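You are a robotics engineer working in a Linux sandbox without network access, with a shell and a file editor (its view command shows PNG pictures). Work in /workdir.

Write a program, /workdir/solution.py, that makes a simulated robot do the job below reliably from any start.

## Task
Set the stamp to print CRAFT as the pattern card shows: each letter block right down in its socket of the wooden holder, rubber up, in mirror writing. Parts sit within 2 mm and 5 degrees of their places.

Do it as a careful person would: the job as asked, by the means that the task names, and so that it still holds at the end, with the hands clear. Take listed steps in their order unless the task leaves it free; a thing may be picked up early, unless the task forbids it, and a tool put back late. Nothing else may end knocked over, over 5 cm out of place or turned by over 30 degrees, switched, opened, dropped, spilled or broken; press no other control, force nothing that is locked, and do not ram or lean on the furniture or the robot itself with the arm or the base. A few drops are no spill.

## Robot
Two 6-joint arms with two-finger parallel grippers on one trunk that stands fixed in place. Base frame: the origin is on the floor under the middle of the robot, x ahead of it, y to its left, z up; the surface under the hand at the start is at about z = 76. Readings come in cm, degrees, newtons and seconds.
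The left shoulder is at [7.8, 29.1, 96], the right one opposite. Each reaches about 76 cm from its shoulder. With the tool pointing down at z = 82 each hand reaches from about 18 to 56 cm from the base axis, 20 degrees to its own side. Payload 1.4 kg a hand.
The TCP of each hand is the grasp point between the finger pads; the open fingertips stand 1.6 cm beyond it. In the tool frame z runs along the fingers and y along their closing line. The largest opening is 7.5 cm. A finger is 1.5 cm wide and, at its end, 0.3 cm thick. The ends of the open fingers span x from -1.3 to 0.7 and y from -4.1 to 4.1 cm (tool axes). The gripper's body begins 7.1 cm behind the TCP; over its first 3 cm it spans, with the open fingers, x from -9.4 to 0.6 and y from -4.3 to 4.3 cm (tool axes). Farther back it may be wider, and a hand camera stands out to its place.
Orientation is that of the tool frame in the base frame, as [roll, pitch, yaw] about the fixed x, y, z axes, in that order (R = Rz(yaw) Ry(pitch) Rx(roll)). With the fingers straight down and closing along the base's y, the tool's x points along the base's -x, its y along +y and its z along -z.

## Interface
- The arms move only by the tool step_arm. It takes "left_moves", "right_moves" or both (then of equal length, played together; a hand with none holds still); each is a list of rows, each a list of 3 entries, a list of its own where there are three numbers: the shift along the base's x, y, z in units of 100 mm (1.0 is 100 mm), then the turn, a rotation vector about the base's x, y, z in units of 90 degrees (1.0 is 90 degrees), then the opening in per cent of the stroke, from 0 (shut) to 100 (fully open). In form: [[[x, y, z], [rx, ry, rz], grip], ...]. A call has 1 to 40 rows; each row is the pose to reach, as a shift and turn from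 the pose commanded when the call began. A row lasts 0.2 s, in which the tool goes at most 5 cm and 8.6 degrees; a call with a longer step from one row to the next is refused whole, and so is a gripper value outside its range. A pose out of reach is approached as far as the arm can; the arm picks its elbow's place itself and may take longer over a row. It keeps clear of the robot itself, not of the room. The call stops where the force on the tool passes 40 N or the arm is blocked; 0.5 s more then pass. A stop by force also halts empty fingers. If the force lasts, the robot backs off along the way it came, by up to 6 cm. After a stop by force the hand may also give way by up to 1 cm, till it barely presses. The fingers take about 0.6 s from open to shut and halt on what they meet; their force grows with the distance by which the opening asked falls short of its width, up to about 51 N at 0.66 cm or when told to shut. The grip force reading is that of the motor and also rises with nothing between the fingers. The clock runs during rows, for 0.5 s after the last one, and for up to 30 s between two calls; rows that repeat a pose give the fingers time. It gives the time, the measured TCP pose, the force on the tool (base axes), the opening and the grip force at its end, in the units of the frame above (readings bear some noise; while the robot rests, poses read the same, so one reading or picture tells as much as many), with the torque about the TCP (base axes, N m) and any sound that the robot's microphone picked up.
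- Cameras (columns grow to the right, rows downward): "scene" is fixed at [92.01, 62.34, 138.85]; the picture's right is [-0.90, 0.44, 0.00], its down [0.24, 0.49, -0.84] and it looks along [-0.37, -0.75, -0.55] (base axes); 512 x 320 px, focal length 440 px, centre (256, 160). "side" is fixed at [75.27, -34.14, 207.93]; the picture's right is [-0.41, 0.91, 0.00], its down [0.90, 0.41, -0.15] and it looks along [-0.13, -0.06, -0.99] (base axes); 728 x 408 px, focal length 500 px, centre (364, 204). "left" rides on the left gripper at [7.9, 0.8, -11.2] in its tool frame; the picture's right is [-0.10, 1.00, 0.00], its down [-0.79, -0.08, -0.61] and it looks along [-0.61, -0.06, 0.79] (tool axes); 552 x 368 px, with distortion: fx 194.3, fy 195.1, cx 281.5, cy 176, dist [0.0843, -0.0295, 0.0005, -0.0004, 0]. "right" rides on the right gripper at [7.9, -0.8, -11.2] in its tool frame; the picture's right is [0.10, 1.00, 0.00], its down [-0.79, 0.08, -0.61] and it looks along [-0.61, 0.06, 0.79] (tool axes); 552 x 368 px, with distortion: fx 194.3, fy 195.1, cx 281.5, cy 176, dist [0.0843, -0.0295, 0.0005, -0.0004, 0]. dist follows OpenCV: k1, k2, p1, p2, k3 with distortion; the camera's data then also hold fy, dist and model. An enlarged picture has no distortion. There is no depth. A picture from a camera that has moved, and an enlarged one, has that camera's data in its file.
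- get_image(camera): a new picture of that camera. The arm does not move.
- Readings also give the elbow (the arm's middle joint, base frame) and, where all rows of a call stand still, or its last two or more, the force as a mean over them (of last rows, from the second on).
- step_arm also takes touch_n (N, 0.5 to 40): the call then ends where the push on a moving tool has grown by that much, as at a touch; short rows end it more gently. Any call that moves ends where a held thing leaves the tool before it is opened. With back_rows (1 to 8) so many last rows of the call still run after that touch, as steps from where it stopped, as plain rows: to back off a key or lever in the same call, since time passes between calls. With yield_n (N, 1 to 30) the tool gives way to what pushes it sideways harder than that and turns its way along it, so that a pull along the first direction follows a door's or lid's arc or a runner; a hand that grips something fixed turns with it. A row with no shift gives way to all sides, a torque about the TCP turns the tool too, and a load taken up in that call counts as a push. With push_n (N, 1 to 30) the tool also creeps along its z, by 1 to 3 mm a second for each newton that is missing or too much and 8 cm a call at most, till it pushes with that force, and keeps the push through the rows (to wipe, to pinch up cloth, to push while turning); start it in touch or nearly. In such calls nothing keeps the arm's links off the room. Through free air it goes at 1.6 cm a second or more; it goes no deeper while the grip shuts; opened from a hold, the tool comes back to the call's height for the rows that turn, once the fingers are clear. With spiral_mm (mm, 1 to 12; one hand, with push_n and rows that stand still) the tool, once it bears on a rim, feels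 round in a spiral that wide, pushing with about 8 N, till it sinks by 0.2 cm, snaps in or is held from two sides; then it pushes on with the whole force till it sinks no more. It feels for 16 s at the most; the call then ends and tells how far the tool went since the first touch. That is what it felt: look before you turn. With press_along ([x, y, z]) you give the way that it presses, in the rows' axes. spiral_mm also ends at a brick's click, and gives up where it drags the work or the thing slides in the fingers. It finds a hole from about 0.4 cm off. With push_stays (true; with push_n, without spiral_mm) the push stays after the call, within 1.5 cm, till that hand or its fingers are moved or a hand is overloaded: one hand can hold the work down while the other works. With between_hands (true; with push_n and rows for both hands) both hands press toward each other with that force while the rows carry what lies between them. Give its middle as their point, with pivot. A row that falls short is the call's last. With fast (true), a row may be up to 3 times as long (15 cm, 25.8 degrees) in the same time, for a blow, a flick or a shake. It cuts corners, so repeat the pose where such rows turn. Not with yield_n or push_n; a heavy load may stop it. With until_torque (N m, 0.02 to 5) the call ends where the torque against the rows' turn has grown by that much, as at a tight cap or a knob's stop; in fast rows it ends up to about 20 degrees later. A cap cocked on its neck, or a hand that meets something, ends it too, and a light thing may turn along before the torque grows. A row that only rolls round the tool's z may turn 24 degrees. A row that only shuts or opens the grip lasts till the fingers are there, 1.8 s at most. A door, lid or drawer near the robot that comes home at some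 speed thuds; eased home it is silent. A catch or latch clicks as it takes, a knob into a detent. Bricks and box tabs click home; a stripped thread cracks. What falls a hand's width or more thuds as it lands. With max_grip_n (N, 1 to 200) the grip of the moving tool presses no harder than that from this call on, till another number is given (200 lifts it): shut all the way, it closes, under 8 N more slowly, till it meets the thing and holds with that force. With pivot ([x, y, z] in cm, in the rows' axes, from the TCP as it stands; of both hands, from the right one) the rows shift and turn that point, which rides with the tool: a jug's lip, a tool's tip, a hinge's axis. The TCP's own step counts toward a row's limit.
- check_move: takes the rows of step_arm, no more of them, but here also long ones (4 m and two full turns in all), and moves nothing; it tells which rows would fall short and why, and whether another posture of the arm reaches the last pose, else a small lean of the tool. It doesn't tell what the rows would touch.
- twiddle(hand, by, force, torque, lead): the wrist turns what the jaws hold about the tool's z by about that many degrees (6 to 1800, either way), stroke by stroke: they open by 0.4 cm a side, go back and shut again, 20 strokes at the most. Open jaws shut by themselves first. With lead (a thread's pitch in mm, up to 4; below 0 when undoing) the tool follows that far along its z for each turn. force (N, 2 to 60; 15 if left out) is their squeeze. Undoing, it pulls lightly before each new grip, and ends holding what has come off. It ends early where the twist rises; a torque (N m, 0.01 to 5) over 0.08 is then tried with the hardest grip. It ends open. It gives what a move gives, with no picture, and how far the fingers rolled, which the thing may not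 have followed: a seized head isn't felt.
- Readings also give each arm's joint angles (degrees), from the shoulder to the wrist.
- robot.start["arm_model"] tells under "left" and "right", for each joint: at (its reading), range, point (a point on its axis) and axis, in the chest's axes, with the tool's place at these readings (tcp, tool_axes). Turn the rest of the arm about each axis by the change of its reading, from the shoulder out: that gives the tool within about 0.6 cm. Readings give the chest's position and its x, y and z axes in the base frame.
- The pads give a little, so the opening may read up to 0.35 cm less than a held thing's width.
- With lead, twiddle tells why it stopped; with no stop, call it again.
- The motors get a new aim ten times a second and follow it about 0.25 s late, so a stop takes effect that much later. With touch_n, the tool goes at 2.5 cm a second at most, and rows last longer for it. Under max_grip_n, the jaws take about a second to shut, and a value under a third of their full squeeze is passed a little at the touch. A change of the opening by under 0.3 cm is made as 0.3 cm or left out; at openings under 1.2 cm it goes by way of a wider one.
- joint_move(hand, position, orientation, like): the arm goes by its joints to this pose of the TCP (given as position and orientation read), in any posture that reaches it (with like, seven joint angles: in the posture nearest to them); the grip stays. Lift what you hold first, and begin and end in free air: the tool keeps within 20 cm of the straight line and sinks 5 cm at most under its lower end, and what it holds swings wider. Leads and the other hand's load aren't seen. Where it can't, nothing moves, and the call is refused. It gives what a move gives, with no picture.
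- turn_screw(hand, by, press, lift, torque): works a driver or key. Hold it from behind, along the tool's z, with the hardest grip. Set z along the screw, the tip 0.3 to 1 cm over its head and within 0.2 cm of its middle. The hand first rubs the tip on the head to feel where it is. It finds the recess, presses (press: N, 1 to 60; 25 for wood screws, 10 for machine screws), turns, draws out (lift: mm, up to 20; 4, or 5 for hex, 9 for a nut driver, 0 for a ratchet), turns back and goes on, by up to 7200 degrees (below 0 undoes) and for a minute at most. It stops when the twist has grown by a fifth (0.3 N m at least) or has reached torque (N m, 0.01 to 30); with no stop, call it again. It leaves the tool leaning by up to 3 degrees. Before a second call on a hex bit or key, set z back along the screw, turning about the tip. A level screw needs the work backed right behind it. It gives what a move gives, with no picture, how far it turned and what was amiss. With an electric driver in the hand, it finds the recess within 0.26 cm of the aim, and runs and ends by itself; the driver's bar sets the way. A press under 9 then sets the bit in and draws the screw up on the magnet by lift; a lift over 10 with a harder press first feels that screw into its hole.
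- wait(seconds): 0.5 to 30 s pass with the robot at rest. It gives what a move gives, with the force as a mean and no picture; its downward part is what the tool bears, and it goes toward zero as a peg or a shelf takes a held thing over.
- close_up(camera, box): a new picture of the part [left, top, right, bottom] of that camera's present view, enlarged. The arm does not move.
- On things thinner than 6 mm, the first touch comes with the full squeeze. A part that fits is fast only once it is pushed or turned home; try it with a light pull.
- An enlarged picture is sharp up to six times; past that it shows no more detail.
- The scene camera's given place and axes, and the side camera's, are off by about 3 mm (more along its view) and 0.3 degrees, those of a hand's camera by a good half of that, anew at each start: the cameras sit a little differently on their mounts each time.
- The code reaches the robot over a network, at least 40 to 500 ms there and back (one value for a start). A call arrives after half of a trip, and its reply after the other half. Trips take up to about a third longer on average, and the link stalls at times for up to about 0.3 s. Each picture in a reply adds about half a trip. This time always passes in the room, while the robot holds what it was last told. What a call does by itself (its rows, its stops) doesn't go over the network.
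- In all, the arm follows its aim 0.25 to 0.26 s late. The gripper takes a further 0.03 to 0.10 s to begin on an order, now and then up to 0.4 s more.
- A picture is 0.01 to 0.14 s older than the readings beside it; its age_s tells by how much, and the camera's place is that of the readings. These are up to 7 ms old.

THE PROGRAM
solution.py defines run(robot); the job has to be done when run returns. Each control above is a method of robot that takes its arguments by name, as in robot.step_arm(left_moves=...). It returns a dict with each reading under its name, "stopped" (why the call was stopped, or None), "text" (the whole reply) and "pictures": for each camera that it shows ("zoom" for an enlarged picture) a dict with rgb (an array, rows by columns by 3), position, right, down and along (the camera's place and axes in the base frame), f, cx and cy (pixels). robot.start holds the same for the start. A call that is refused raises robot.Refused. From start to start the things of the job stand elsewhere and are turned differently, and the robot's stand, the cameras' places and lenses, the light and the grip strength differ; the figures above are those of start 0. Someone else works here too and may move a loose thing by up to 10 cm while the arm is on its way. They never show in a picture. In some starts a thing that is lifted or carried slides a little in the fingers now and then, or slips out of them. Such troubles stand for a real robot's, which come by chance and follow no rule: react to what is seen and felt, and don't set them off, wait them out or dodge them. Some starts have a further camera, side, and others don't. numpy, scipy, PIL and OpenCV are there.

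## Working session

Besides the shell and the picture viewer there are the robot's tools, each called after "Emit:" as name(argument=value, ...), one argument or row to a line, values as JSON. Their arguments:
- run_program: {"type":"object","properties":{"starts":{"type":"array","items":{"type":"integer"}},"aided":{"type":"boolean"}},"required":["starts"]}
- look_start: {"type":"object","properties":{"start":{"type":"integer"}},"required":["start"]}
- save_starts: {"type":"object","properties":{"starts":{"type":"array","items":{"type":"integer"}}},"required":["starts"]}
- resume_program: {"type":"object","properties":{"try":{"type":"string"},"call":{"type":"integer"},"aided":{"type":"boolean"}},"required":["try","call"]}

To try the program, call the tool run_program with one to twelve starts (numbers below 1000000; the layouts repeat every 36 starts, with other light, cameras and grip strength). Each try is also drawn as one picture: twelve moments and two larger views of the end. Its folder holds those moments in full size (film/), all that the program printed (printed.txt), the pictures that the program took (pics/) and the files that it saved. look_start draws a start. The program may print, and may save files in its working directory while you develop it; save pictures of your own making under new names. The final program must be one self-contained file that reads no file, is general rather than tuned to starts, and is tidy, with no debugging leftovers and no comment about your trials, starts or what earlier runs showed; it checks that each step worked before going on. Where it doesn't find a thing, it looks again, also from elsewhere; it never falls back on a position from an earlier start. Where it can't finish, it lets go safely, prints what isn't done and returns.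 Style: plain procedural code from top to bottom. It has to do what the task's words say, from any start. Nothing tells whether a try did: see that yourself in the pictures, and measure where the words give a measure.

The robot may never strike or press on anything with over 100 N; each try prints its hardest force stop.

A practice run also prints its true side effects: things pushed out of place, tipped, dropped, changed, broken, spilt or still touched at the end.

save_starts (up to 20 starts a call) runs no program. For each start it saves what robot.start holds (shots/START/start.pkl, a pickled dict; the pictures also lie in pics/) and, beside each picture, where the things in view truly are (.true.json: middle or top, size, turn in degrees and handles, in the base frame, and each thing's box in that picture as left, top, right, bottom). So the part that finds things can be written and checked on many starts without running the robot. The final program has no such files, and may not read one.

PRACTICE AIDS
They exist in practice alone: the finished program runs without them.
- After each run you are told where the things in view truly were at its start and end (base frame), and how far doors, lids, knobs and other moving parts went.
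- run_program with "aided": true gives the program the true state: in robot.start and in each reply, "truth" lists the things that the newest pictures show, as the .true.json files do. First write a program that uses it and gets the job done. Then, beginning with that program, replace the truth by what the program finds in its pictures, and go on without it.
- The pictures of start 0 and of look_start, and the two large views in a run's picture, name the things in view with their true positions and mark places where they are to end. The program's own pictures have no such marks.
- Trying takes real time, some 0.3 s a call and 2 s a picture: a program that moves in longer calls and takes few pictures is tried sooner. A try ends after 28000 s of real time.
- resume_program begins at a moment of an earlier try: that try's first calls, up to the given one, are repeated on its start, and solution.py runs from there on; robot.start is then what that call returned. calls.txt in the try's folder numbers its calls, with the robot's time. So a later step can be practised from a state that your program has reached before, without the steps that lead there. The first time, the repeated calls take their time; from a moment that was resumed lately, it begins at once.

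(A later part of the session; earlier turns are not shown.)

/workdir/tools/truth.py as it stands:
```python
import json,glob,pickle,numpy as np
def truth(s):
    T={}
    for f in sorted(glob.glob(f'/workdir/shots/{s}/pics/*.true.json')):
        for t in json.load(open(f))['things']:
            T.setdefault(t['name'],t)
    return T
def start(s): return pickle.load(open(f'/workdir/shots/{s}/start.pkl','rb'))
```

View /workdir/out/a.png

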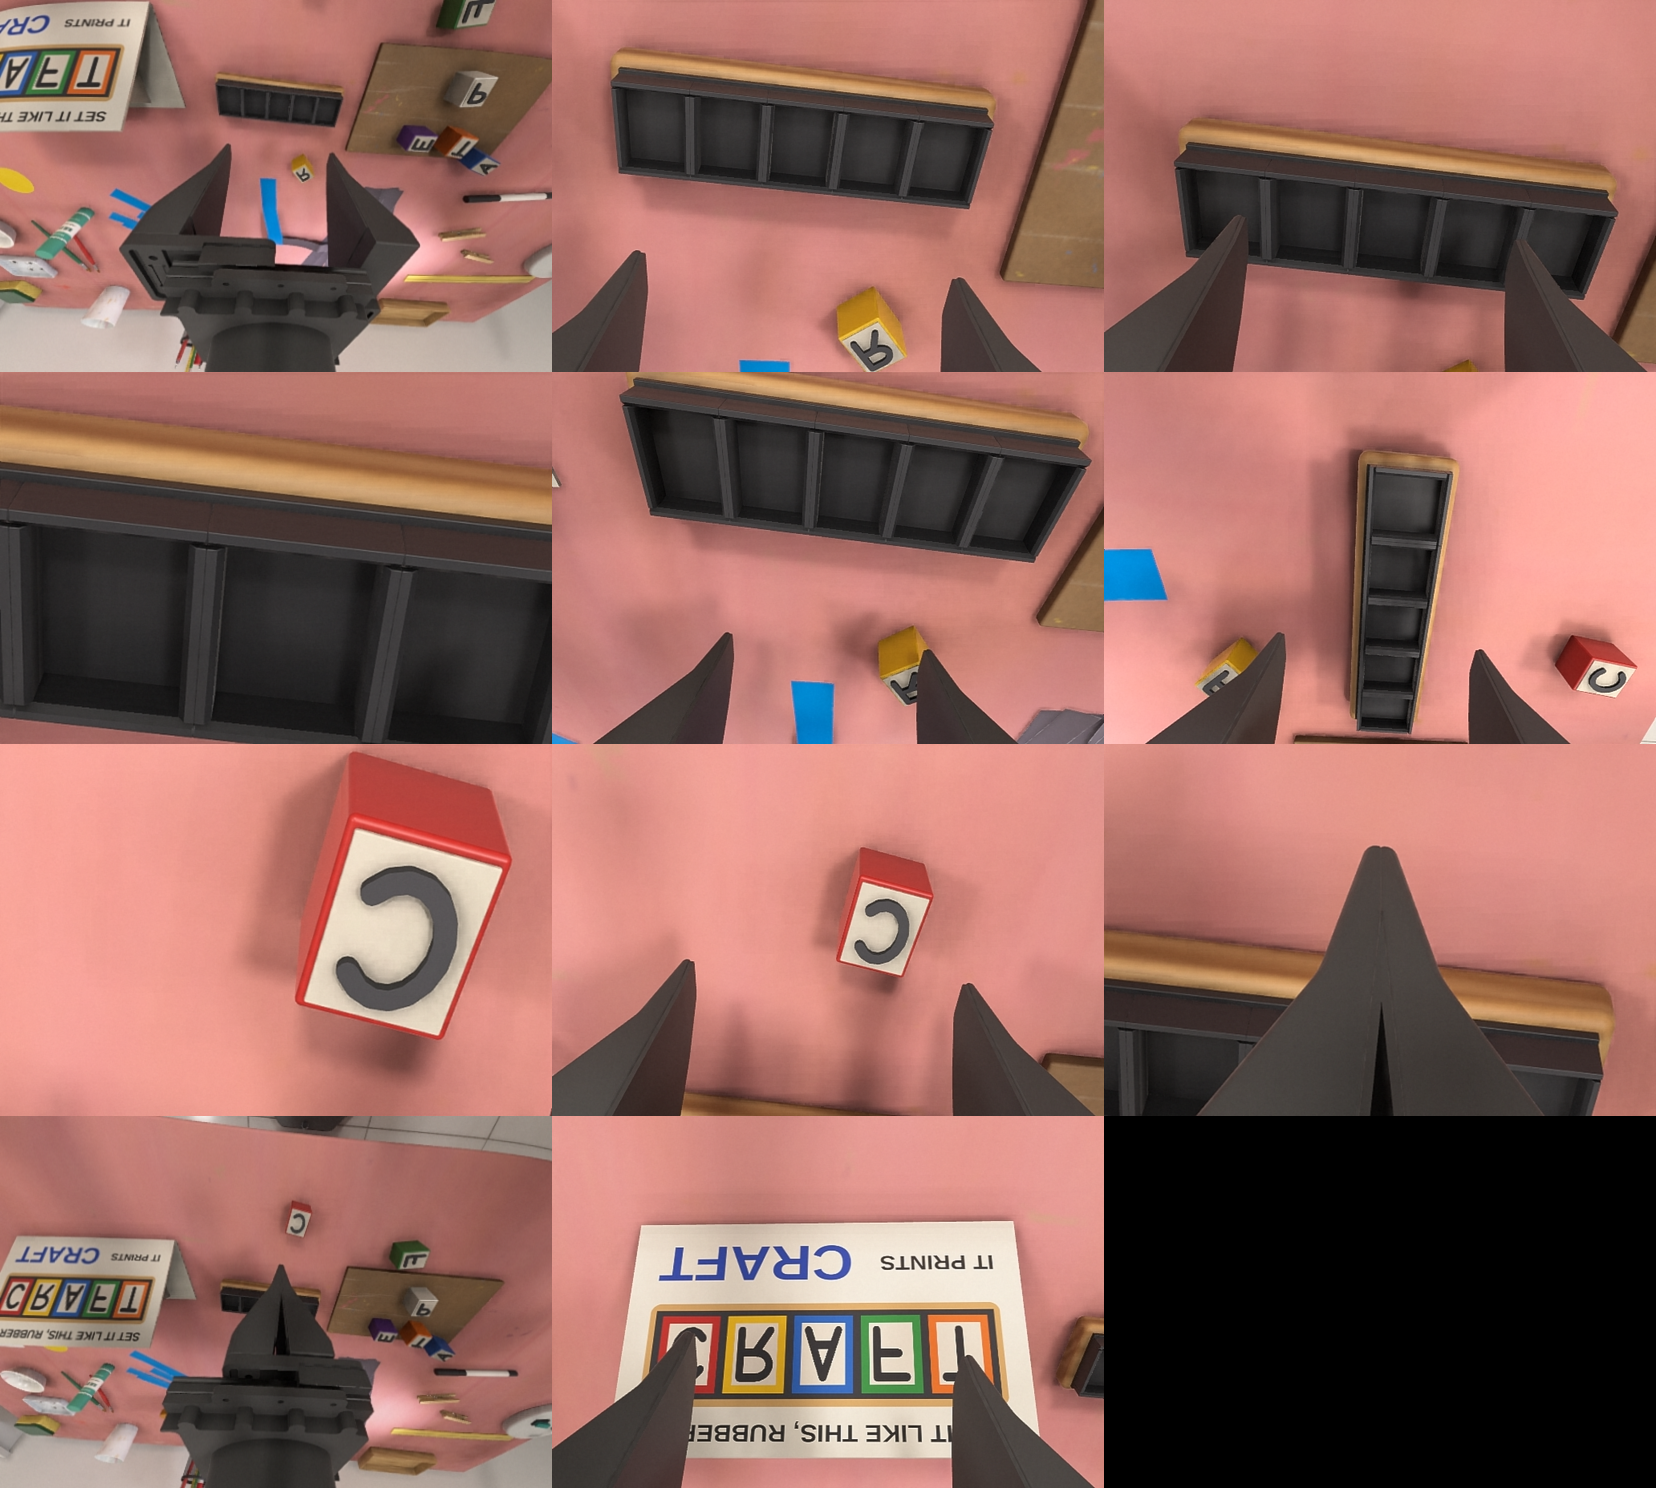

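```bash
cd /workdir; cat > tools/kin0.py <<'E'
import numpy as np
from scipy.spatial.transform import Rotation as Rot
def fk(m,q):
    idx=[0,1,3,4,5,6]
    R=np.eye(3);t=np.zeros(3)
    for k,i in enumerate(idx):
        Ri=Rot.from_rotvec(np.array(m['axis'][i])/np.linalg.norm(m['axis'][i])*np.radians(q[k]-m['at'][i])).as_matrix()
        p=np.array(m['point'][i])
        t=t+R@(p-Ri@p);R=R@Ri
    return R@np.array(m['tcp'])+t+[0,0,96],R@np.array(m['tool_axes']).T
E
python3 - <<'E'
import sys; sys.path.insert(0,'tools')
from truth import *
from kin0 import *
import pickle
np.set_printoptions(precision=3,suppress=True,linewidth=150)
for s in [0,1,9]:
  for h in ['left','right']:
    m=start(s)['arm_model'][h]
    idx=[0,1,3,4,5,6]
    q=[0,0,90,90,90,0]
    R=np.eye(3);t=np.zeros(3)
    print(s,h)
    for k,i in enumerate(idx):
        print('  ',R@m['point'][i]+t,R@m['axis'][i])
        Ri=Rot.from_rotvec(np.array(m['axis'][i])/np.linalg.norm(m['axis'][i])*np.radians(q[k]-m['at'][i])).as_matrix()
        p=np.array(m['point'][i])
        t=t+R@(p-Ri@p);R=R@Ri
    print(fk(m,q)[0],fk(m,q)[1].ravel())
L=pickle.load(open('runs/004_start0/log.pkl','rb'))
m=start(0)['arm_model']
for e in L:
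    if e[0]=='go':
        r=e[-1];h=e[1];q=np.array(r[h+'_joint angles'])[[0,1,3,4,5,6]]
        p,R=fk(m[h],q)
        print(q,p-r[h+'_position'],(Rot.from_matrix(R)*Rot.from_euler('xyz',r[h+'_orientation'],degrees=True).inv()).as_rotvec(degrees=True))
E
```

```text
0 left
   [ 6.   30.   -4.09] [ 0.  0. -1.]
   [ 8.004 29.997  0.   ] [0. 1. 0.]
   [ 7.996 29.995 26.4  ] [ 0.  1. -0.]
   [32.497 29.992 32.401] [ 0.  1. -0.]
   [36.453 29.995 24.999] [ 1. -0.  0.]
   [32.498 30.002 21.471] [-0.  0.  1.]
[ 28.103  29.998 104.368] [-1.  0.  0.  0.  1. -0. -0.  0. -1.]
0 right
   [  6.   -30.    -4.09] [0. 0. 1.]
   [  8.001 -29.999   0.   ] [0. 1. 0.]
   [  8.    -29.995  26.402] [ 0.  1. -0.]
   [ 32.501 -29.999  32.396] [0. 1. 0.]
   [ 36.453 -30.006  24.997] [-1.  0.  0.]
   [ 32.502 -30.008  21.466] [-0. -0. -1.]
[ 28.093 -30.002 104.372] [-1.  0. -0.  0.  1. -0.  0. -0. -1.]
1 left
   [ 6.   30.   -4.09] [ 0.  0. -1.]
   [ 7.998 30.003  0.   ] [0. 1. 0.]
   [ 8.    29.994 26.4  ] [ 0.  1. -0.]
   [32.502 30.001 32.401] [ 0.  1. -0.]
   [36.454 29.995 24.996] [ 1. -0. -0.]
   [32.502 29.998 21.469] [ 0. -0.  1.]
[ 28.101  29.994 104.369] [-1.  0. -0.  0.  1.  0.  0. -0. -1.]
1 right
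   [  6.   -30.    -4.09] [0. 0. 1.]
   [  7.997 -29.999   0.   ] [-0.  1.  0.]
   [  8.003 -30.001  26.397] [-0.  1.  0.]
   [ 32.506 -29.996  32.398] [-0.  1. -0.]
   [ 36.449 -29.999  24.997] [-1. -0.  0.]
   [ 32.501 -30.002  21.468] [-0. -0. -1.]
[ 28.101 -30.003 104.371] [-1. -0. -0. -0.  1. -0.  0. -0. -1.]
9 left
   [ 6.   30.   -4.09] [ 0.  0. -1.]
   [ 8.003 29.993  0.   ] [0. 1. 0.]
   [ 7.999 30.001 26.401] [0. 1. 0.]
   [32.498 29.994 32.393] [0. 1. 0.]
   [36.452 29.998 24.994] [ 1. -0. -0.]
   [32.499 29.997 21.463] [-0.  0.  1.]
[ 28.103  29.999 104.37 ] [-1.  0.  0.  0.  1. -0.  0. -0. -1.]
9 right
   [  6.   -30.    -4.09] [0. 0. 1.]
   [  8.003 -30.      0.   ] [0. 1. 0.]
   [  7.994 -29.997  26.395] [ 0.  1. -0.]
   [ 32.5   -30.003  32.404] [0. 1. 0.]
   [ 36.448 -30.005  24.995] [-1.  0. -0.]
   [ 32.501 -30.     21.473] [ 0.  0. -1.]
[ 28.1   -30.    104.372] [-1.  0.  0.  0.  1.  0. -0.  0. -1.]
[-9.8  3.4 96.4 80.4 90.1 -8.1] [0.007 0.021 0.001] [0.071 0.004 0.096]
[31.6 59.7 33.  85.2 89.6 32.1] [ 0.003 -0.058  0.007] [-0.049  0.037 -0.017]
[31.6 61.  47.5 74.7 89.6 31.9] [ 0.021 -0.04  -0.011] [-0.057  0.031 -0.046]
[30.8 59.3 49.4 61.2 96.1 30.4] [0.013 0.004 0.033] [ 0.008 -0.079 -0.032]
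[ 38.2  56.5  51.1  72.7  90.6 -49.5] [-0.017  0.029 -0.015] [0.044 0.04  0.097]
[41.1 40.7 86.  55.2 90.3 39.9] [ 0.011 -0.001  0.026] [ 0.047 -0.031 -0.015]
[41.2 36.  78.7 65.5 90.3 41.1] [-0.003  0.012 -0.04 ] [ 0.038  0.056 -0.003]
[ 6.8 21.7 88.  71.7 90.7  8.3] [-0.033  0.014  0.008] [ 0.002 -0.011 -0.005]
```

```bash
cd /workdir; cat > tools/explore_head.py <<'E'
import numpy as np, pickle, time
from scipy.spatial.transform import Rotation as Rot
LOG=[]
def pose(r,h):
    return np.array(r[h+'_position']),Rot.from_euler('xyz',r[h+'_orientation'],degrees=True).as_matrix()
def down(yaw,tilt=0):
    return (Rot.from_euler('z',yaw,degrees=True)*Rot.from_euler('y',180-tilt,degrees=True)).as_matrix()
def run(robot):
    cmd={h:pose(robot.start,h) for h in('left','right')}
    grip={'left':100,'right':100}
    def go(h,p,R,g=None,hold=0,**k):
        if g is not None: grip[h]=g
        p0,R0=cmd[h]
        d=np.array(p)-p0; w=Rot.from_matrix(R@R0.T).as_rotvec(degrees=True)
        n=int(max(np.linalg.norm(d)/3,np.linalg.norm(w)/6,1))+1
        rows=[[list(d*i/n/10),list(w*i/n/90),grip[h]] for i in list(range(1,n+1))+[n]*hold]
        r=robot.step_arm(**{h+'_moves':rows},**k)
        cmd[h]=(np.array(p,float),R)
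        if r['stopped']: print(r['stopped'])
        LOG.append(('go',h,p,R,r))
        return r
    def wait(s):
        r=robot.wait(seconds=s); LOG.append(('wait',s,r)); return r
    def snap(h,box=None):
        r=robot.get_image(camera=h) if box is None else robot.close_up(camera=h,box=box)
        LOG.append(('snap',h,box,r)); return r
    def zoom_at(h,P,k):
        c=list(robot.get_image(camera=h)['pictures'].values())[0]
        d=np.array(P)-c['position']; x=d@c['right']/(d@c['along']); y=d@c['down']/(d@c['along'])
        r2=x*x+y*y; s=1+0.0843*r2-0.0295*r2*r2 if 'dist' in c else 1
        H,W=c['rgb'].shape[:2]
        u=np.clip(c['cx']+c['f']*x*s,W/k/2,W-W/k/2); v=np.clip(c['cy']+c['f']*y*s,H/k/2,H-H/k/2)
        return snap(h,[int(u-W/k/2),int(v-H/k/2),int(u+W/k/2),int(v+H/k/2)])
E
cat tools/explore_head.py > solution.py; cat >> solution.py <<'E'
    go('left',[30,35,100],down(0))
    go('right',[44,-4,90],down(0))
    for i in range(5): wait(0.5)
    # holder views
    for p,R in [([44,-4,86],down(0)),([44,-4,84],down(45)),([44,-4,84],down(-45)),([44,-9,84],down(90)),([38,-4,81.5],down(0,25)),([44,-14,82],down(90,25)),([47,-4,86],down(0,-8))]:
        go('right',[p[0],p[1],90],R)
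        go('right',p,R,hold=5)
        for i in range(3): wait(0.5)
        zoom_at('right',[44.1,-3.9,78],2.5)
        zoom_at('right',[44.1,-9.5,78.5],6)
        zoom_at('right',[44.1,-3.9,78.5],6)
        go('right',[p[0],p[1],90],R)
    # block views
    for p,R in [([32,-2,82],down(0)),([32,-2,82],down(45)),([29,-2,80.5],down(0,25)),([32,-5,80.5],down(90,25))]:
        go('right',[p[0],p[1],88],R)
        go('right',p,R,hold=10)
        zoom_at('right',[32.1,-1.8,77.7],6)
        go('right',[p[0],p[1],88],R)
    # gripper views
    go('right',[30,-8,88],down(0),35,hold=5)
    go('left',[30,22,95],down(-90,0))
    go('left',[30,14,90],down(-90,30),hold=10)
    zoom_at('left',[32,-8,95],1.6)
    zoom_at('left',[31,-8,90],4)
    go('right',[30,-8,88],down(90),35,hold=10)
    zoom_at('left',[30,-8,95],1.6)
    zoom_at('left',[30,-8,90],4)
    go('right',[30,-8,88],down(-60),35,hold=10)
    zoom_at('left',[30,-8,95],1.6)
    zoom_at('left',[30,-8,90],4)
    pickle.dump(LOG,open('log.pkl','wb'))
E
```

```text
(no output)
```

Emit:
run_program(
  starts=[0],
)

```text
start 0: the program ran to its end; ended at 147 s after 128 calls; force stops 0; side effects: none; picture: runs/005_start0/film.png
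truly, at the start (base frame, cm): stamp holder middle [44.1, -3.9, 77.5], turned -89.0 degrees; red letter block middle [32.1, -1.8, 77.5], turned 83.0 degrees; yellow letter block middle [53.2, 0.6, 77.5], turned -49.0 degrees; blue letter block middle [48.7, 23.3, 78.3], turned 163.0 degrees; green letter block middle [34.6, 11.9, 77.5], turned -167.0 degrees; orange letter block middle [46.5, 18.6, 78.3], turned -96.0 degrees; white letter block middle [40.5, 16.0, 78.3], turned -82.0 degrees; letter board middle [43.5, 16.1, 76.4], turned -88.0 degrees; purple letter block middle [46.5, 13.7, 78.3], turned 2.0 degrees; stamp pattern card middle [43.1, -26.0, 81.5], turned -83.0 degrees; pen cap middle [56.6, 30.6, 76.6], turned -169.0 degrees; felt pen middle [55.6, 35.9, 76.6], turned -169.0 degrees
truly, at the end (base frame, cm): stamp holder middle [44.1, -3.9, 77.5], turned -89.0 degrees; red letter block middle [32.1, -1.8, 77.5], turned 83.0 degrees; yellow letter block middle [53.2, 0.6, 77.5], turned -49.0 degrees; blue letter block middle [48.7, 23.3, 78.3], turned 163.0 degrees; green letter block middle [34.6, 11.9, 77.5], turned -167.0 degrees; orange letter block middle [46.5, 18.6, 78.3], turned -96.0 degrees; white letter block middle [40.5, 16.0, 78.3], turned -82.0 degrees; letter board middle [43.5, 16.1, 76.4], turned -88.0 degrees; purple letter block middle [46.5, 13.7, 78.3], turned 2.0 degrees; stamp pattern card middle [43.1, -26.0, 81.5], turned -83.0 degrees; pen cap middle [56.6, 30.6, 76.6], turned -169.0 degrees; felt pen middle [55.6, 35.9, 76.6], turned -169.0 degrees; folded paper strip middle [67.5, -2.7, 76.4], its own corners [[57.0, -5.8, 76.0], [72.1, -3.3, 76.2], [75.2, 0.2, 76.3], [56.7, -3.1, 76.1]], 94% lying open; peg's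 sprung half middle [66.1, 33.8, 77.1], turned to -0.0 degrees (shut 0.0, open 14.0); paper strip middle [71.0, 18.8, 76.1], its own corners [[85.3, 22.3, 76.1], [56.1, 17.6, 76.1], [56.7, 15.0, 76.3], [86.0, 19.7, 76.0]], 100% lying open; paper strip middle [71.6, 17.9, 76.1], its own corners [[86.4, 19.3, 76.1], [56.7, 18.6, 76.2], [56.8, 16.1, 76.2], [86.5, 17.0, 76.1]], 100% lying open
truly, parts that move: peg's sprung half turns from 0 (shut) to 14 (open) degrees: -0 at the start, -0 to -0 on the way, -0 at the end; glue stick knob turns from 0 (shut) to 360 (open) degrees: -0 at the start, -0 to -0 on the way, -0 at the end
```

```bash
cd /workdir; python3 - <<'E'
import pickle,numpy as np,cv2
L=pickle.load(open('runs/005_start0/log.pkl','rb'))
ims=[]
for e in L[:22]:
    if e[0] in('go','wait'):
        r=e[-1];h='right';print(e[0],e[2] if e[0]=='go' else '',r[h+'_position'],r[h+'_orientation'],r[h+'_joint angles'],r[h+'_ft_force'],r['time'])
for e in L:
    if e[0]=='snap':
        r=e[-1];p=list(r['pictures'].values())[0]
        ims.append(cv2.resize(p['rgb'][:,:,::-1],(552,372)))
print(len(ims))
g=lambda im:(255*(im/255.)**0.55).astype(np.uint8)
sel=[ims[i] for i in [1,4,7,10,12,13,15,16,17]]
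cv2.imwrite('out/a.png',g(np.vstack([np.hstack(sel[i*3:i*3+3]) for i in range(3)])))
sel=ims[22:]
cv2.imwrite('out/b.png',np.vstack([np.hstack(sel[i*3:i*3+3]) for i in range(3)]))
E
```

```text
go [30, 35, 100] [25.2, -9.91, 100.36] [179.4, -0.3, -179.4] [40.1, 8.4, 0.0, 90.3, 81.2, 89.3, 39.5] [0.5, 0.7, 0.0] 2.0
go [44, -4, 90] [44.49, -3.38, 90.02] [178.5, 1.6, 179.5] [31.6, 59.7, 0.0, 33.0, 85.2, 89.6, 32.1] [-8.0, -3.4, -3.5] 4.3
wait  [44.03, -3.78, 90.28] [179.3, 0.3, 179.7] [31.6, 60.3, 0.0, 31.5, 87.6, 89.6, 31.9] [-11.7, -5.8, -2.9] 5.4
wait  [44.03, -3.78, 90.28] [179.3, 0.3, 179.7] [31.6, 60.3, 0.0, 31.5, 87.6, 89.6, 31.9] [-11.0, -5.0, -2.8] 6.6
wait  [44.03, -3.78, 90.28] [179.3, 0.3, 179.7] [31.6, 60.3, 0.0, 31.5, 87.6, 89.6, 31.9] [-10.8, -6.2, -2.9] 7.8
wait  [44.03, -3.78, 90.28] [179.3, 0.3, 179.7] [31.6, 60.3, 0.0, 31.5, 87.6, 89.6, 31.9] [-11.4, -6.6, -2.8] 8.9
wait  [44.03, -3.78, 90.28] [179.3, 0.3, 179.7] [31.6, 60.3, 0.0, 31.5, 87.6, 89.6, 31.9] [-11.1, -5.1, -2.7] 10.1
go [44, -4, 90] [44.03, -3.78, 90.28] [179.3, 0.3, 179.7] [31.6, 60.3, 0.0, 31.5, 87.6, 89.6, 31.9] [-11.5, -5.3, -2.0] 11.1
go [44, -4, 86] [43.67, -3.91, 84.91] [-179.4, -1.7, 179.7] [31.6, 60.7, 0.0, 43.3, 77.8, 89.6, 31.9] [12.1, 7.4, -0.1] 13.2
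wait  [43.67, -3.91, 84.91] [-179.4, -1.7, 179.7] [31.6, 60.7, 0.0, 43.3, 77.8, 89.6, 31.9] [11.3, 7.4, 0.6] 14.3
wait  [43.67, -3.91, 84.91] [-179.4, -1.7, 179.7] [31.6, 60.7, 0.0, 43.3, 77.8, 89.6, 31.9] [11.4, 7.8, 0.9] 15.5
wait  [43.67, -3.91, 84.91] [-179.4, -1.7, 179.7] [31.6, 60.7, 0.0, 43.3, 77.8, 89.6, 31.9] [11.4, 7.4, 0.1] 16.6
go [44, -4, 90] [44.39, -3.52, 89.54] [178.9, 1.1, 179.7] [31.6, 60.0, 0.0, 33.7, 84.8, 89.6, 31.9] [-3.5, -0.8, -2.1] 19.1
go [44, -4, 90] [43.92, -4.06, 90.58] [179.2, 1.3, -164.6] [32.6, 60.1, 0.0, 31.0, 87.4, 89.6, 17.2] [-10.1, -7.2, -2.3] 20.6
go [44, -4, 84] [43.58, -4.3, 82.72] [180.0, -1.3, -163.8] [32.6, 61.0, 0.0, 47.6, 72.6, 89.6, 16.5] [11.7, 7.8, 0.2] 22.9
wait  [43.58, -4.3, 82.72] [180.0, -1.3, -163.8] [32.6, 61.0, 0.0, 47.6, 72.6, 89.6, 16.4] [11.4, 7.4, -0.7] 24.0
wait  [43.58, -4.3, 82.72] [180.0, -1.3, -163.8] [32.6, 61.0, 0.0, 47.6, 72.6, 89.6, 16.4] [11.0, 7.5, -0.7] 25.2
wait  [43.58, -4.3, 82.72] [180.0, -1.3, -163.8] [32.6, 61.0, 0.0, 47.6, 72.6, 89.6, 16.4] [11.0, 7.3, -0.1] 26.3
31
```

View /workdir/out/a.png

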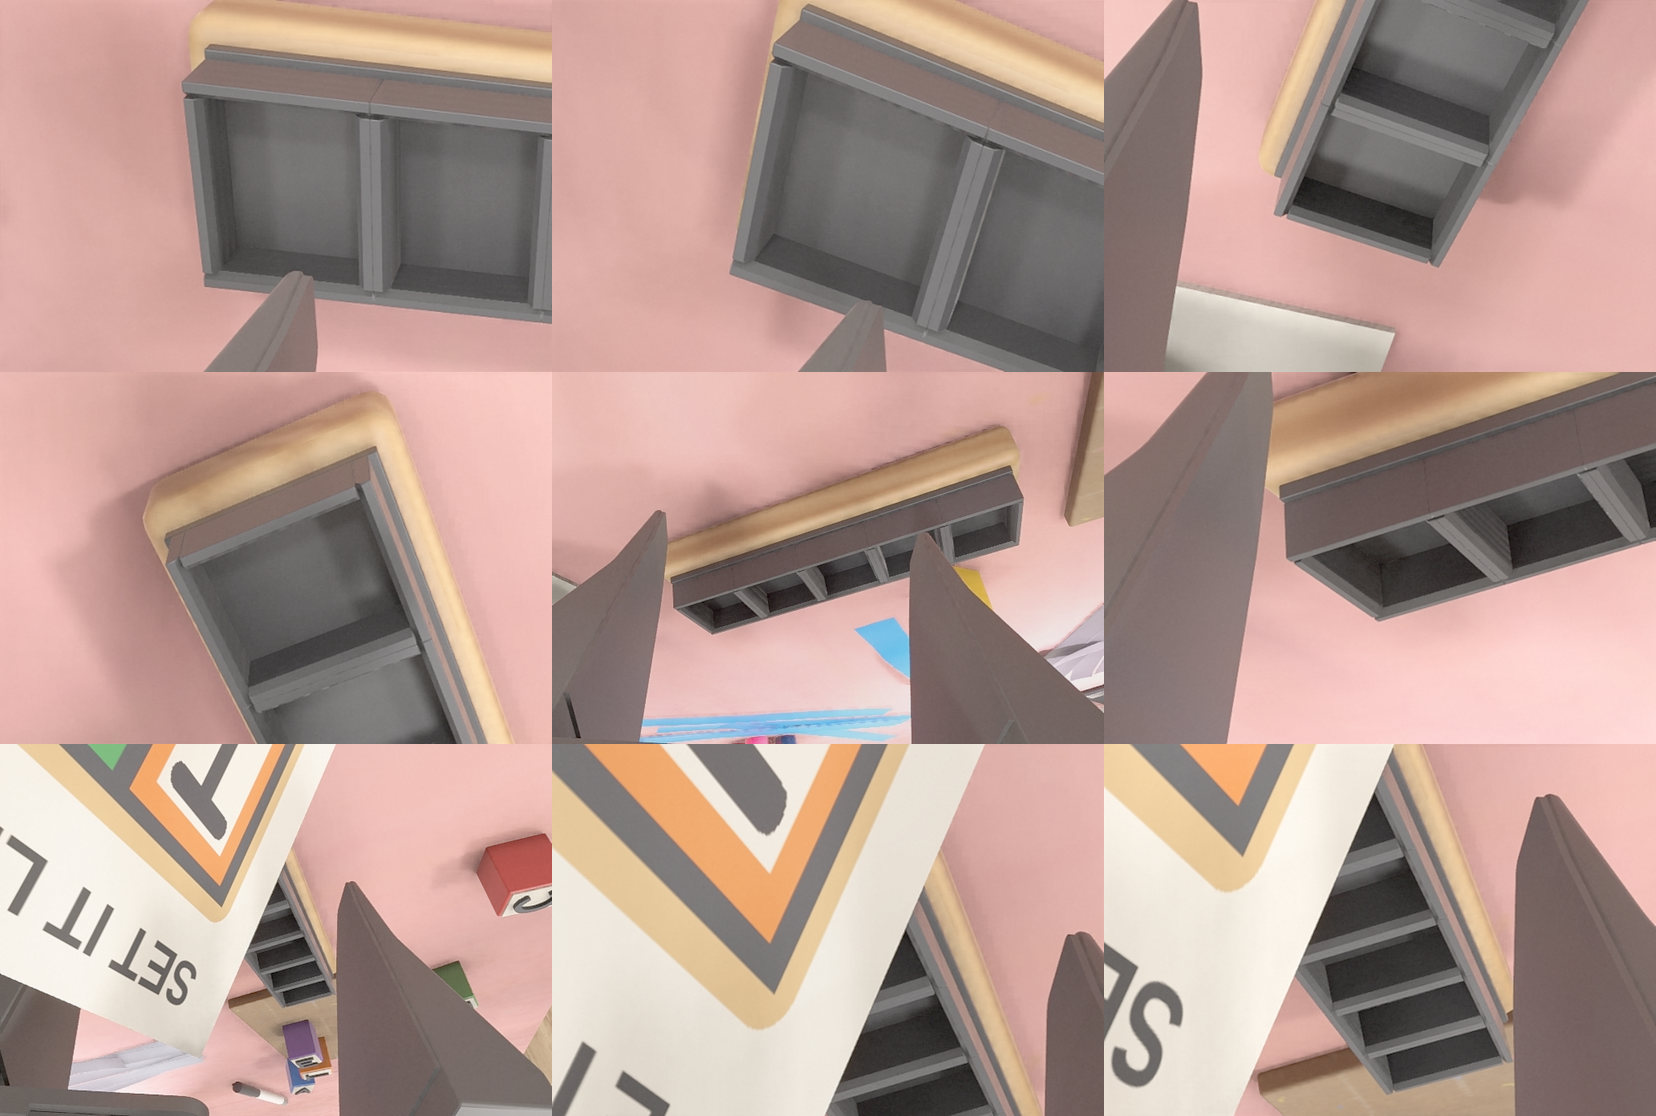

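View /workdir/out/b.png

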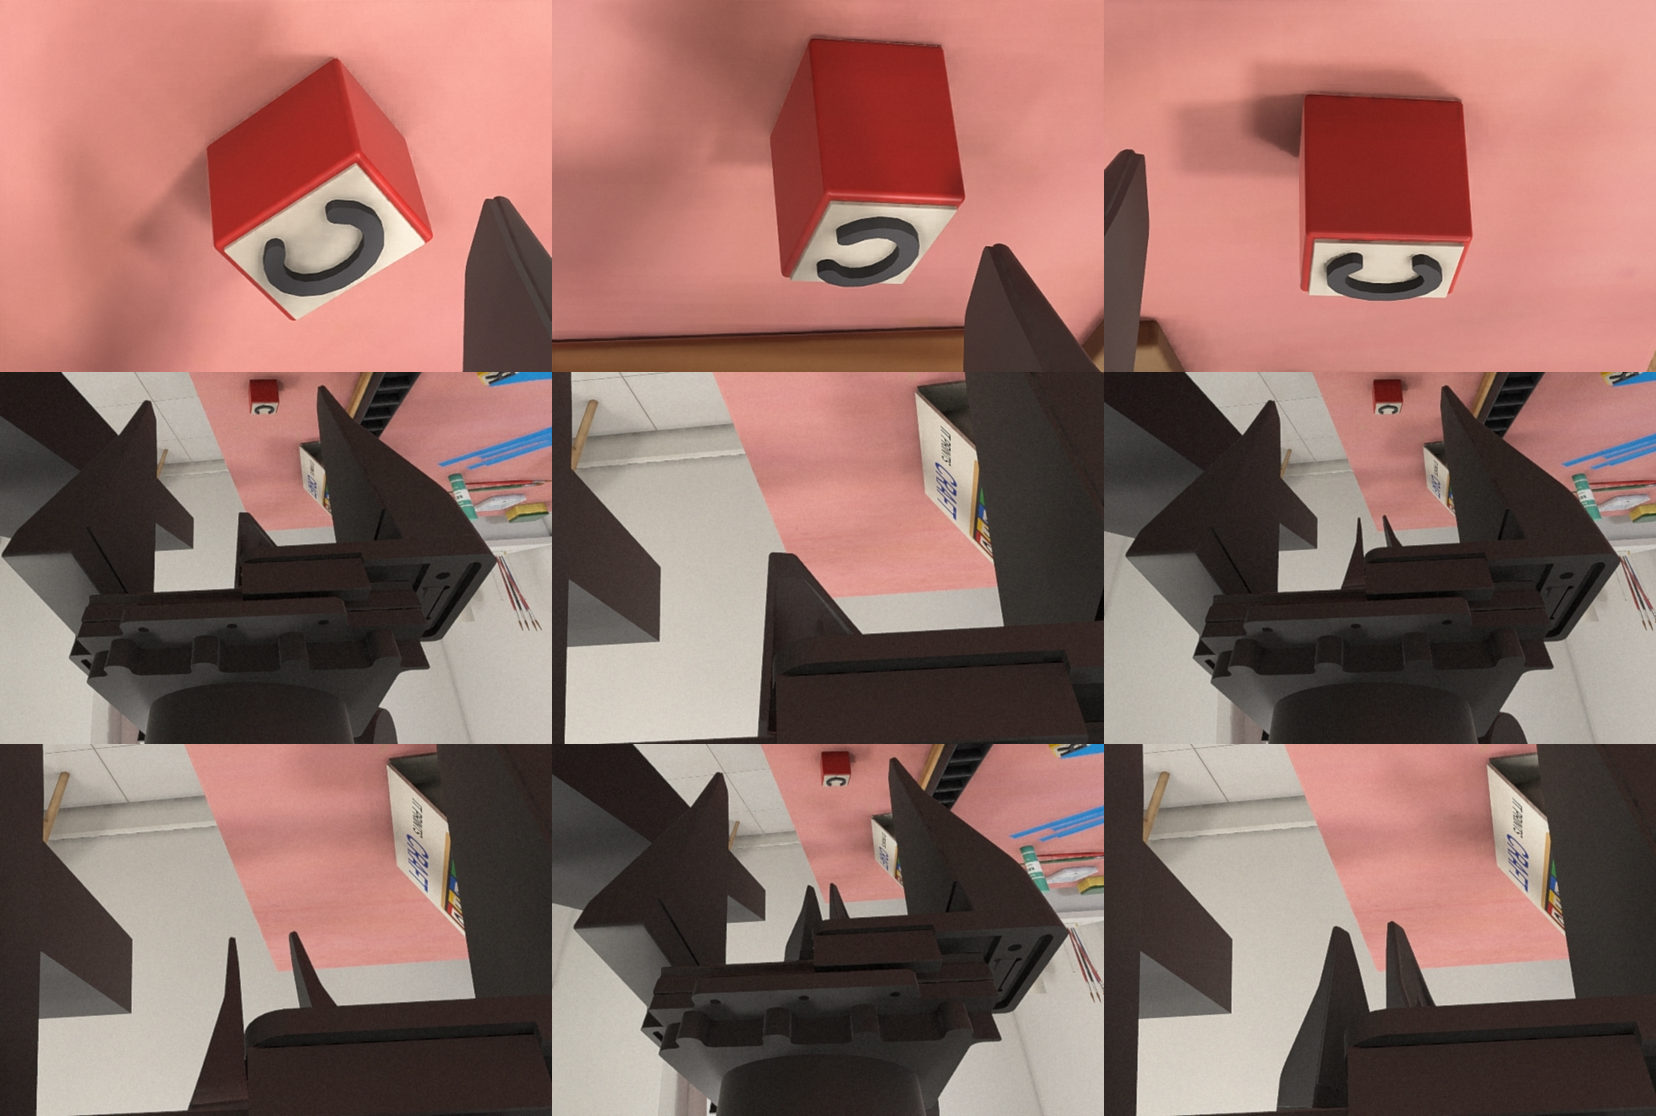

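```bash
cd /workdir; python3 - <<'E'
import pickle,numpy as np,cv2
L=pickle.load(open('runs/005_start0/log.pkl','rb'))
P=[list(e[-1]['pictures'].values())[0] for e in L if e[0]=='snap']
L=pickle.load(open('runs/004_start0/log.pkl','rb'))
P+=[list(e[-1]['pictures'].values())[0] for e in L if e[0]=='snap']
pickle.dump(P,open('out/P.pkl','wb'))
g=lambda im:(255*np.clip(im/160.,0,1)**0.75).astype(np.uint8)
a=cv2.resize(g(P[1]['rgb'][30:330,160:430,::-1]),None,fx=3,fy=3,interpolation=cv2.INTER_CUBIC)
b=cv2.resize(g(P[10]['rgb'][20:320-0,130:450,::-1]),None,fx=3,fy=3,interpolation=cv2.INTER_CUBIC)
cv2.imwrite('out/a.png',np.hstack([a,b]))
E
```

```text
(no output)
```

View /workdir/out/a.png

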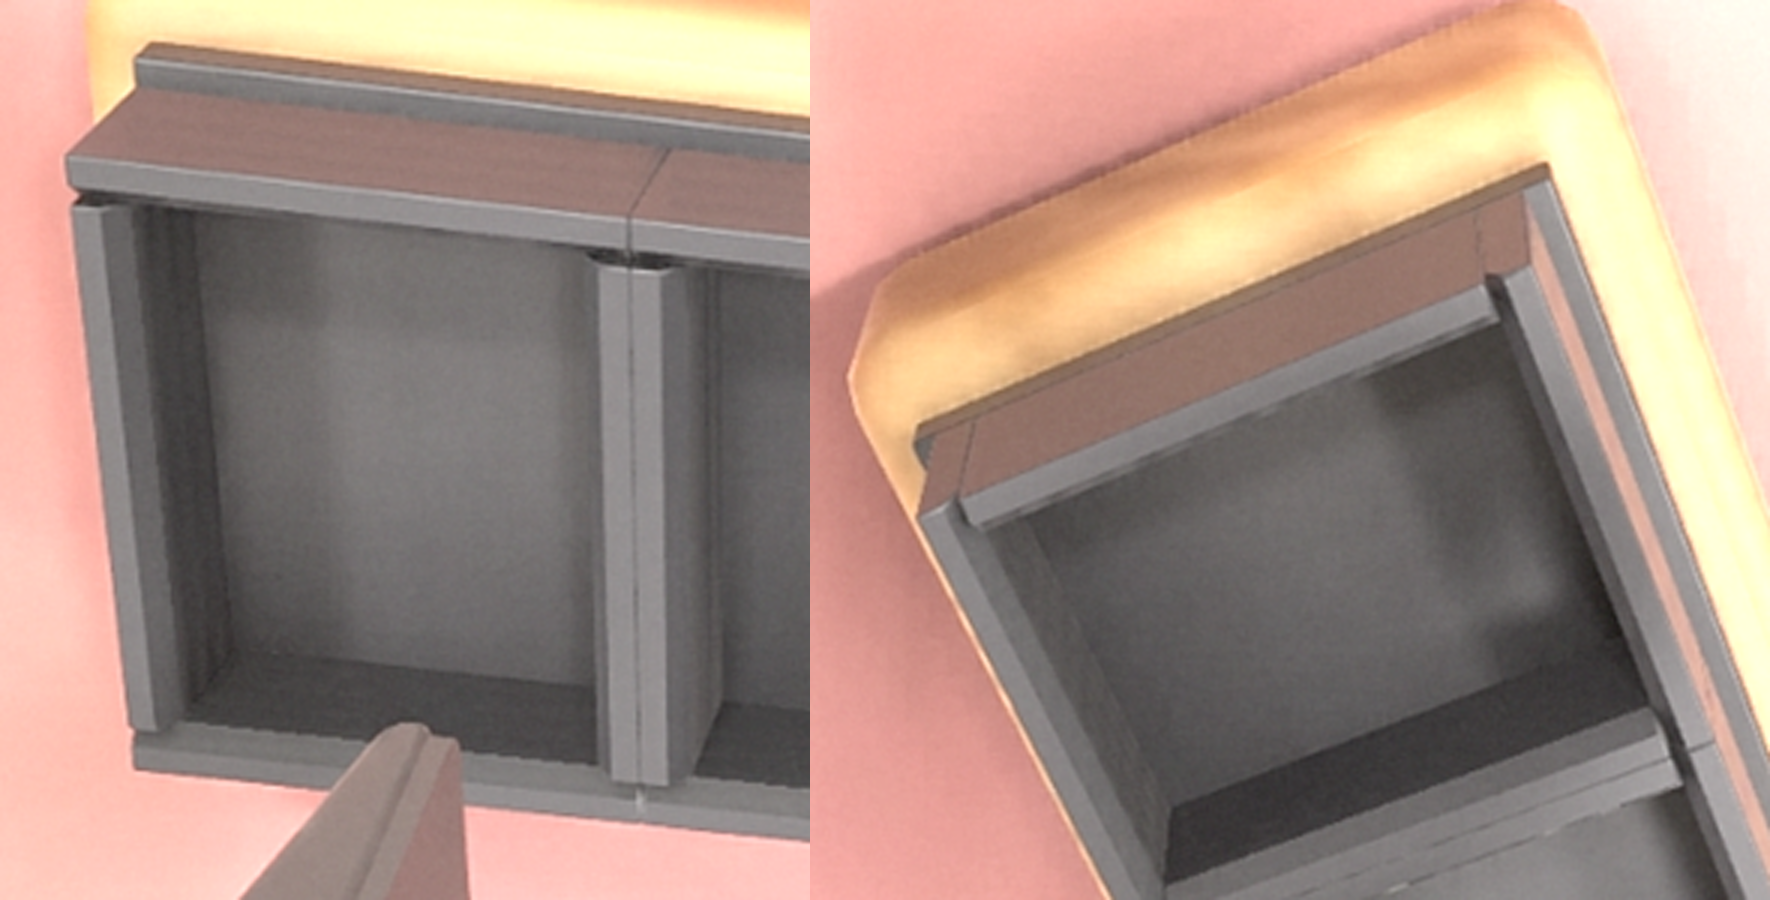

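```bash
cd /workdir; cat > tools/kin.py <<'E'
import numpy as np
from scipy.spatial.transform import Rotation as Rot
BASE = {"left": np.array([6.0, 30.0, 96.0]), "right": np.array([6.0, -30.0, 96.0])}
LOW = np.radians([-148, -88, -88, -178, -88, -118]); HIGH = np.radians([148, 118, 85, -2, 88, 118])
FLIP = np.diag([-1.0, 1.0, -1.0])
def rx(a): c,s=np.cos(a),np.sin(a); return np.array([[1,0,0],[0,c,-s],[0,s,c]])
def ry(a): c,s=np.cos(a),np.sin(a); return np.array([[c,0,s],[0,1,0],[-s,0,c]])
def rz(a): c,s=np.cos(a),np.sin(a); return np.array([[c,-s,0],[s,c,0],[0,0,1]])
def fk(h,q):
    b=q[1]+q[2]+q[3]
    w=np.array([2,0,0])+ry(q[1])@[0,0,26.4]+ry(q[1]+q[2])@[24.5,0,6]+ry(b)@[0,0,-7.4]
    R=rz(q[0])@ry(b)@rx(q[4])@rz(q[5])@FLIP
    return BASE[h]+rz(q[0])@w+R@[4.4,0,16.63],R
def ik(h,p,R):
    w=p-R@[4.4,0,16.63]-BASE[h]
    a1=np.arctan2(w[1],w[0])
    M=rz(-a1)@R@FLIP
    a5=np.arcsin(-M[1,2]); b=np.arctan2(M[0,2],M[2,2]); a6=np.arctan2(M[1,0],M[1,1])
    x=np.hypot(w[0],w[1])-2+7.4*np.sin(b); z=w[2]+7.4*np.cos(b)
    l1,l2=26.4,np.hypot(24.5,6)
    c=(x*x+z*z-l1*l1-l2*l2)/(2*l1*l2)
    if abs(c)>1: return None
    e=np.arccos(c)
    a2=np.arctan2(x,z)-np.arctan2(l2*np.sin(e),l1+l2*c)
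    a3=e-np.arctan2(24.5,6)
    return np.array([a1,a2,a3,b-a2-a3,a5,a6])
def pose(r,h):
    return np.array(r[h+'_position']),Rot.from_euler('xyz',r[h+'_orientation'],degrees=True).as_matrix()
def qread(r,h):
    j=np.array(r[h+'_joint angles']); s=1 if h=='right' else -1
    return np.radians([s*j[0],j[1],j[3]-90,j[4]-90,-s*(j[5]-90),-s*j[6]])
def down(yaw,tilt=0):
    return rz(np.radians(yaw))@ry(np.radians(180-tilt))
E
cat > solution.py <<E
$(cat tools/kin.py)
E
cat >> solution.py <<'E'
import pickle
LOG=[]
def run(robot):
    h='right'
    cmd=[ik(h,*pose(robot.start,h))]
    def play(qs,tag):
        p0,R0=fk(h,cmd[0]); rows=[]
        for q in qs:
            p,R=fk(h,q); rows.append([list((p-p0)/10),list(Rot.from_matrix(R@R0.T).as_rotvec(degrees=True)/90),100])
        r=robot.step_arm(right_moves=rows); cmd[0]=qs[-1]
        LOG.append((tag,qs[-1],r)); return r
    def goq(q,tag,hold=4):
        n=int(np.abs(np.degrees(q-cmd[0])).max()/3)+1
        return play([cmd[0]+(q-cmd[0])*i/n for i in range(1,n+1)]+[q]*hold,tag)
    robot.step_arm(left_moves=[[[0,i*0.3,0],[0,0,0],100] for i in range(1,7)])
    for P,R in [([43,-4,86],down(0,10)),([33,-15,84],down(70,0))]:
        q0=ik(h,np.array(P,float),R)
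        goq(q0,'start')
        for d in [0.3,0.6,0.9,1.2,1.5,1.8,2.1,2.4,2.1,1.8,1.5,1.2,0.9,0.6,0.3,0,-0.3,-0.6,-0.9,-1.2,-1.5,-1.8,-2.1,-2.4,-2.1,-1.8,-1.5,-1.2,-0.9,-0.6,-0.3,0,0.3,0.6,0.9,1.2]:
            goq(q0+np.radians(d)*np.array([1,1,-1,1,1,1]),'step',hold=2)
        for k in range(3):
            goq(q0+np.radians(4)*np.array([1,1,-1,1,1,1])*(-1)**k*np.array([1,-1*k%2*2-1,1,1,1,1])*[1,.5,.5,1,1,1],'away')
            goq(q0,'back')
            qs=[]
            for i,a in enumerate(np.linspace(1,0.1,12)):
                qs+=[q0+np.radians([1.3,1.5,-1.5,1.5,1.5,1.5])*a*(-1)**i]*3
            play(qs+[q0]*3,'dither')
    pickle.dump(LOG,open('log.pkl','wb'))
E
```

```text
(no output)
```

Emit:
run_program(
  starts=[0,41],
  aided=true,
)

```text
start 0: the program ran to its end; ended at 176 s after 93 calls; force stops 0; side effects: none; picture: runs/006_start0/film.png
truly, at the start (base frame, cm): stamp holder middle [44.1, -3.9, 77.5], turned -89.0 degrees; red letter block middle [32.1, -1.8, 77.5], turned 83.0 degrees; yellow letter block middle [53.2, 0.6, 77.5], turned -49.0 degrees; blue letter block middle [48.7, 23.3, 78.3], turned 163.0 degrees; green letter block middle [34.6, 11.9, 77.5], turned -167.0 degrees; orange letter block middle [46.5, 18.6, 78.3], turned -96.0 degrees; white letter block middle [40.5, 16.0, 78.3], turned -82.0 degrees; letter board middle [43.5, 16.1, 76.4], turned -88.0 degrees; purple letter block middle [46.5, 13.7, 78.3], turned 2.0 degrees; stamp pattern card middle [43.1, -26.0, 81.5], turned -83.0 degrees; pen cap middle [56.6, 30.6, 76.6], turned -169.0 degrees; felt pen middle [55.6, 35.9, 76.6], turned -169.0 degrees
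truly, at the end (base frame, cm): stamp holder middle [44.1, -3.9, 77.5], turned -89.0 degrees; red letter block middle [32.1, -1.8, 77.5], turned 83.0 degrees; yellow letter block middle [53.2, 0.6, 77.5], turned -49.0 degrees; blue letter block middle [48.7, 23.3, 78.3], turned 163.0 degrees; green letter block middle [34.6, 11.9, 77.5], turned -167.0 degrees; orange letter block middle [46.5, 18.6, 78.3], turned -96.0 degrees; stamp pattern card middle [43.1, -26.0, 81.5], turned -83.0 degrees; white letter block middle [40.5, 16.0, 78.3], turned -82.0 degrees; purple letter block middle [46.5, 13.7, 78.3], turned 2.0 degrees; letter board middle [43.5, 16.1, 76.4], turned -88.0 degrees; felt pen middle [55.6, 35.9, 76.6], turned -169.0 degrees; pen cap middle [56.6, 30.6, 76.6], turned -169.0 degrees; folded paper strip middle [67.5, -2.7, 76.4], its own corners [[57.0, -5.8, 76.0], [72.1, -3.3, 76.2], [75.2, 0.2, 76.3], [56.7, -3.1, 76.1]], 94% lying open; paper strip middle [72.4, -18.9, 76.1], its own corners [[81.3, -6.8, 76.1], [61.8, -29.4, 76.1], [63.7, -31.1, 76.1], [83.1, -8.5, 76.1]], 100% lying open; glue cap middle [68.3, -36.5, 83.4], turned -88.0 degrees; glue stick middle [68.3, -36.5, 80.3], turned -88.0 degrees
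truly, parts that move: peg's sprung half turns from 0 (shut) to 14 (open) degrees: -0 at the start, -0 to -0 on the way, -0 at the end

start 41: the program ran to its end; ended at 179 s after 93 calls; force stops 0; side effects: none; picture: runs/006_start41/film.png
truly, at the start (base frame, cm): stamp holder middle [45.5, -12.2, 77.5], turned -105.0 degrees; red letter block middle [41.9, 4.9, 78.3], turned 62.0 degrees; yellow letter block middle [63.9, 0.4, 77.5], turned 65.0 degrees; blue letter block middle [60.6, 17.8, 77.5], turned -111.0 degrees; green letter block middle [40.1, 26.4, 77.5], turned 146.0 degrees; orange letter block middle [46.5, 13.6, 78.3], turned -100.0 degrees; white letter block middle [40.4, 11.4, 78.3], turned -86.0 degrees; purple letter block middle [46.2, 8.7, 78.3], turned -2.0 degrees; stamp pattern card middle [47.0, -34.7, 81.5], turned -109.0 degrees; letter board middle [43.4, 11.3, 76.4], turned -92.0 degrees; felt pen middle [56.2, 29.9, 76.6], turned -169.0 degrees; folded paper strip middle [68.0, -8.8, 76.4], its own corners [[57.4, -11.8, 76.0], [72.6, -9.4, 76.2], [75.6, -5.9, 76.3], [57.2, -9.1, 76.1]], 94% lying open; pen cap middle [57.2, 24.6, 76.6], turned -169.0 degrees
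truly, at the end (base frame, cm): stamp holder middle [45.5, -12.2, 77.5], turned -105.0 degrees; red letter block middle [41.9, 4.9, 78.3], turned 62.0 degrees; yellow letter block middle [63.9, 0.4, 77.5], turned 65.0 degrees; blue letter block middle [60.6, 17.8, 77.5], turned -111.0 degrees; green letter block middle [40.1, 26.4, 77.5], turned 146.0 degrees; orange letter block middle [46.5, 13.6, 78.3], turned -100.0 degrees; stamp pattern card middle [47.0, -34.7, 81.5], turned -109.0 degrees; purple letter block middle [46.2, 8.7, 78.3], turned -2.0 degrees; white letter block middle [40.4, 11.4, 78.3], turned -86.0 degrees; letter board middle [43.4, 11.3, 76.4], turned -92.0 degrees; folded paper strip middle [68.0, -8.8, 76.4], its own corners [[57.4, -11.8, 76.0], [72.6, -9.4, 76.2], [75.6, -5.9, 76.3], [57.2, -9.1, 76.1]], 94% lying open; paper strip middle [72.8, -25.0, 76.1], its own corners [[81.7, -13.0, 76.1], [62.1, -35.4, 76.1], [64.0, -37.2, 76.1], [83.5, -14.6, 76.1]], 100% lying open; glue cap middle [68.6, -42.6, 83.4], turned -88.0 degrees; glue stick middle [68.6, -42.6, 80.3], turned -88.0 degrees; glue stick knob middle [68.6, -42.6, 76.6], turned to -0.0 degrees (shut 0.0, open 360.0); folded paper strip middle [74.3, -1.6, 76.5], its own corners [[73.8, 6.7, 76.3], [72.4, -9.6, 76.2], [75.3, -5.9, 76.3], [77.1, 9.1, 76.1]], 94% lying open
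truly, parts that move: lamp head turns from -20 (shut) to 70 (open) degrees: 27.6 at the start, 27.6 to 27.6 on the way, 27.6 at the end; glue stick knob turns from 0 (shut) to 360 (open) degrees: -0 at the start, -0 to -0 on the way, -0 at the end
```

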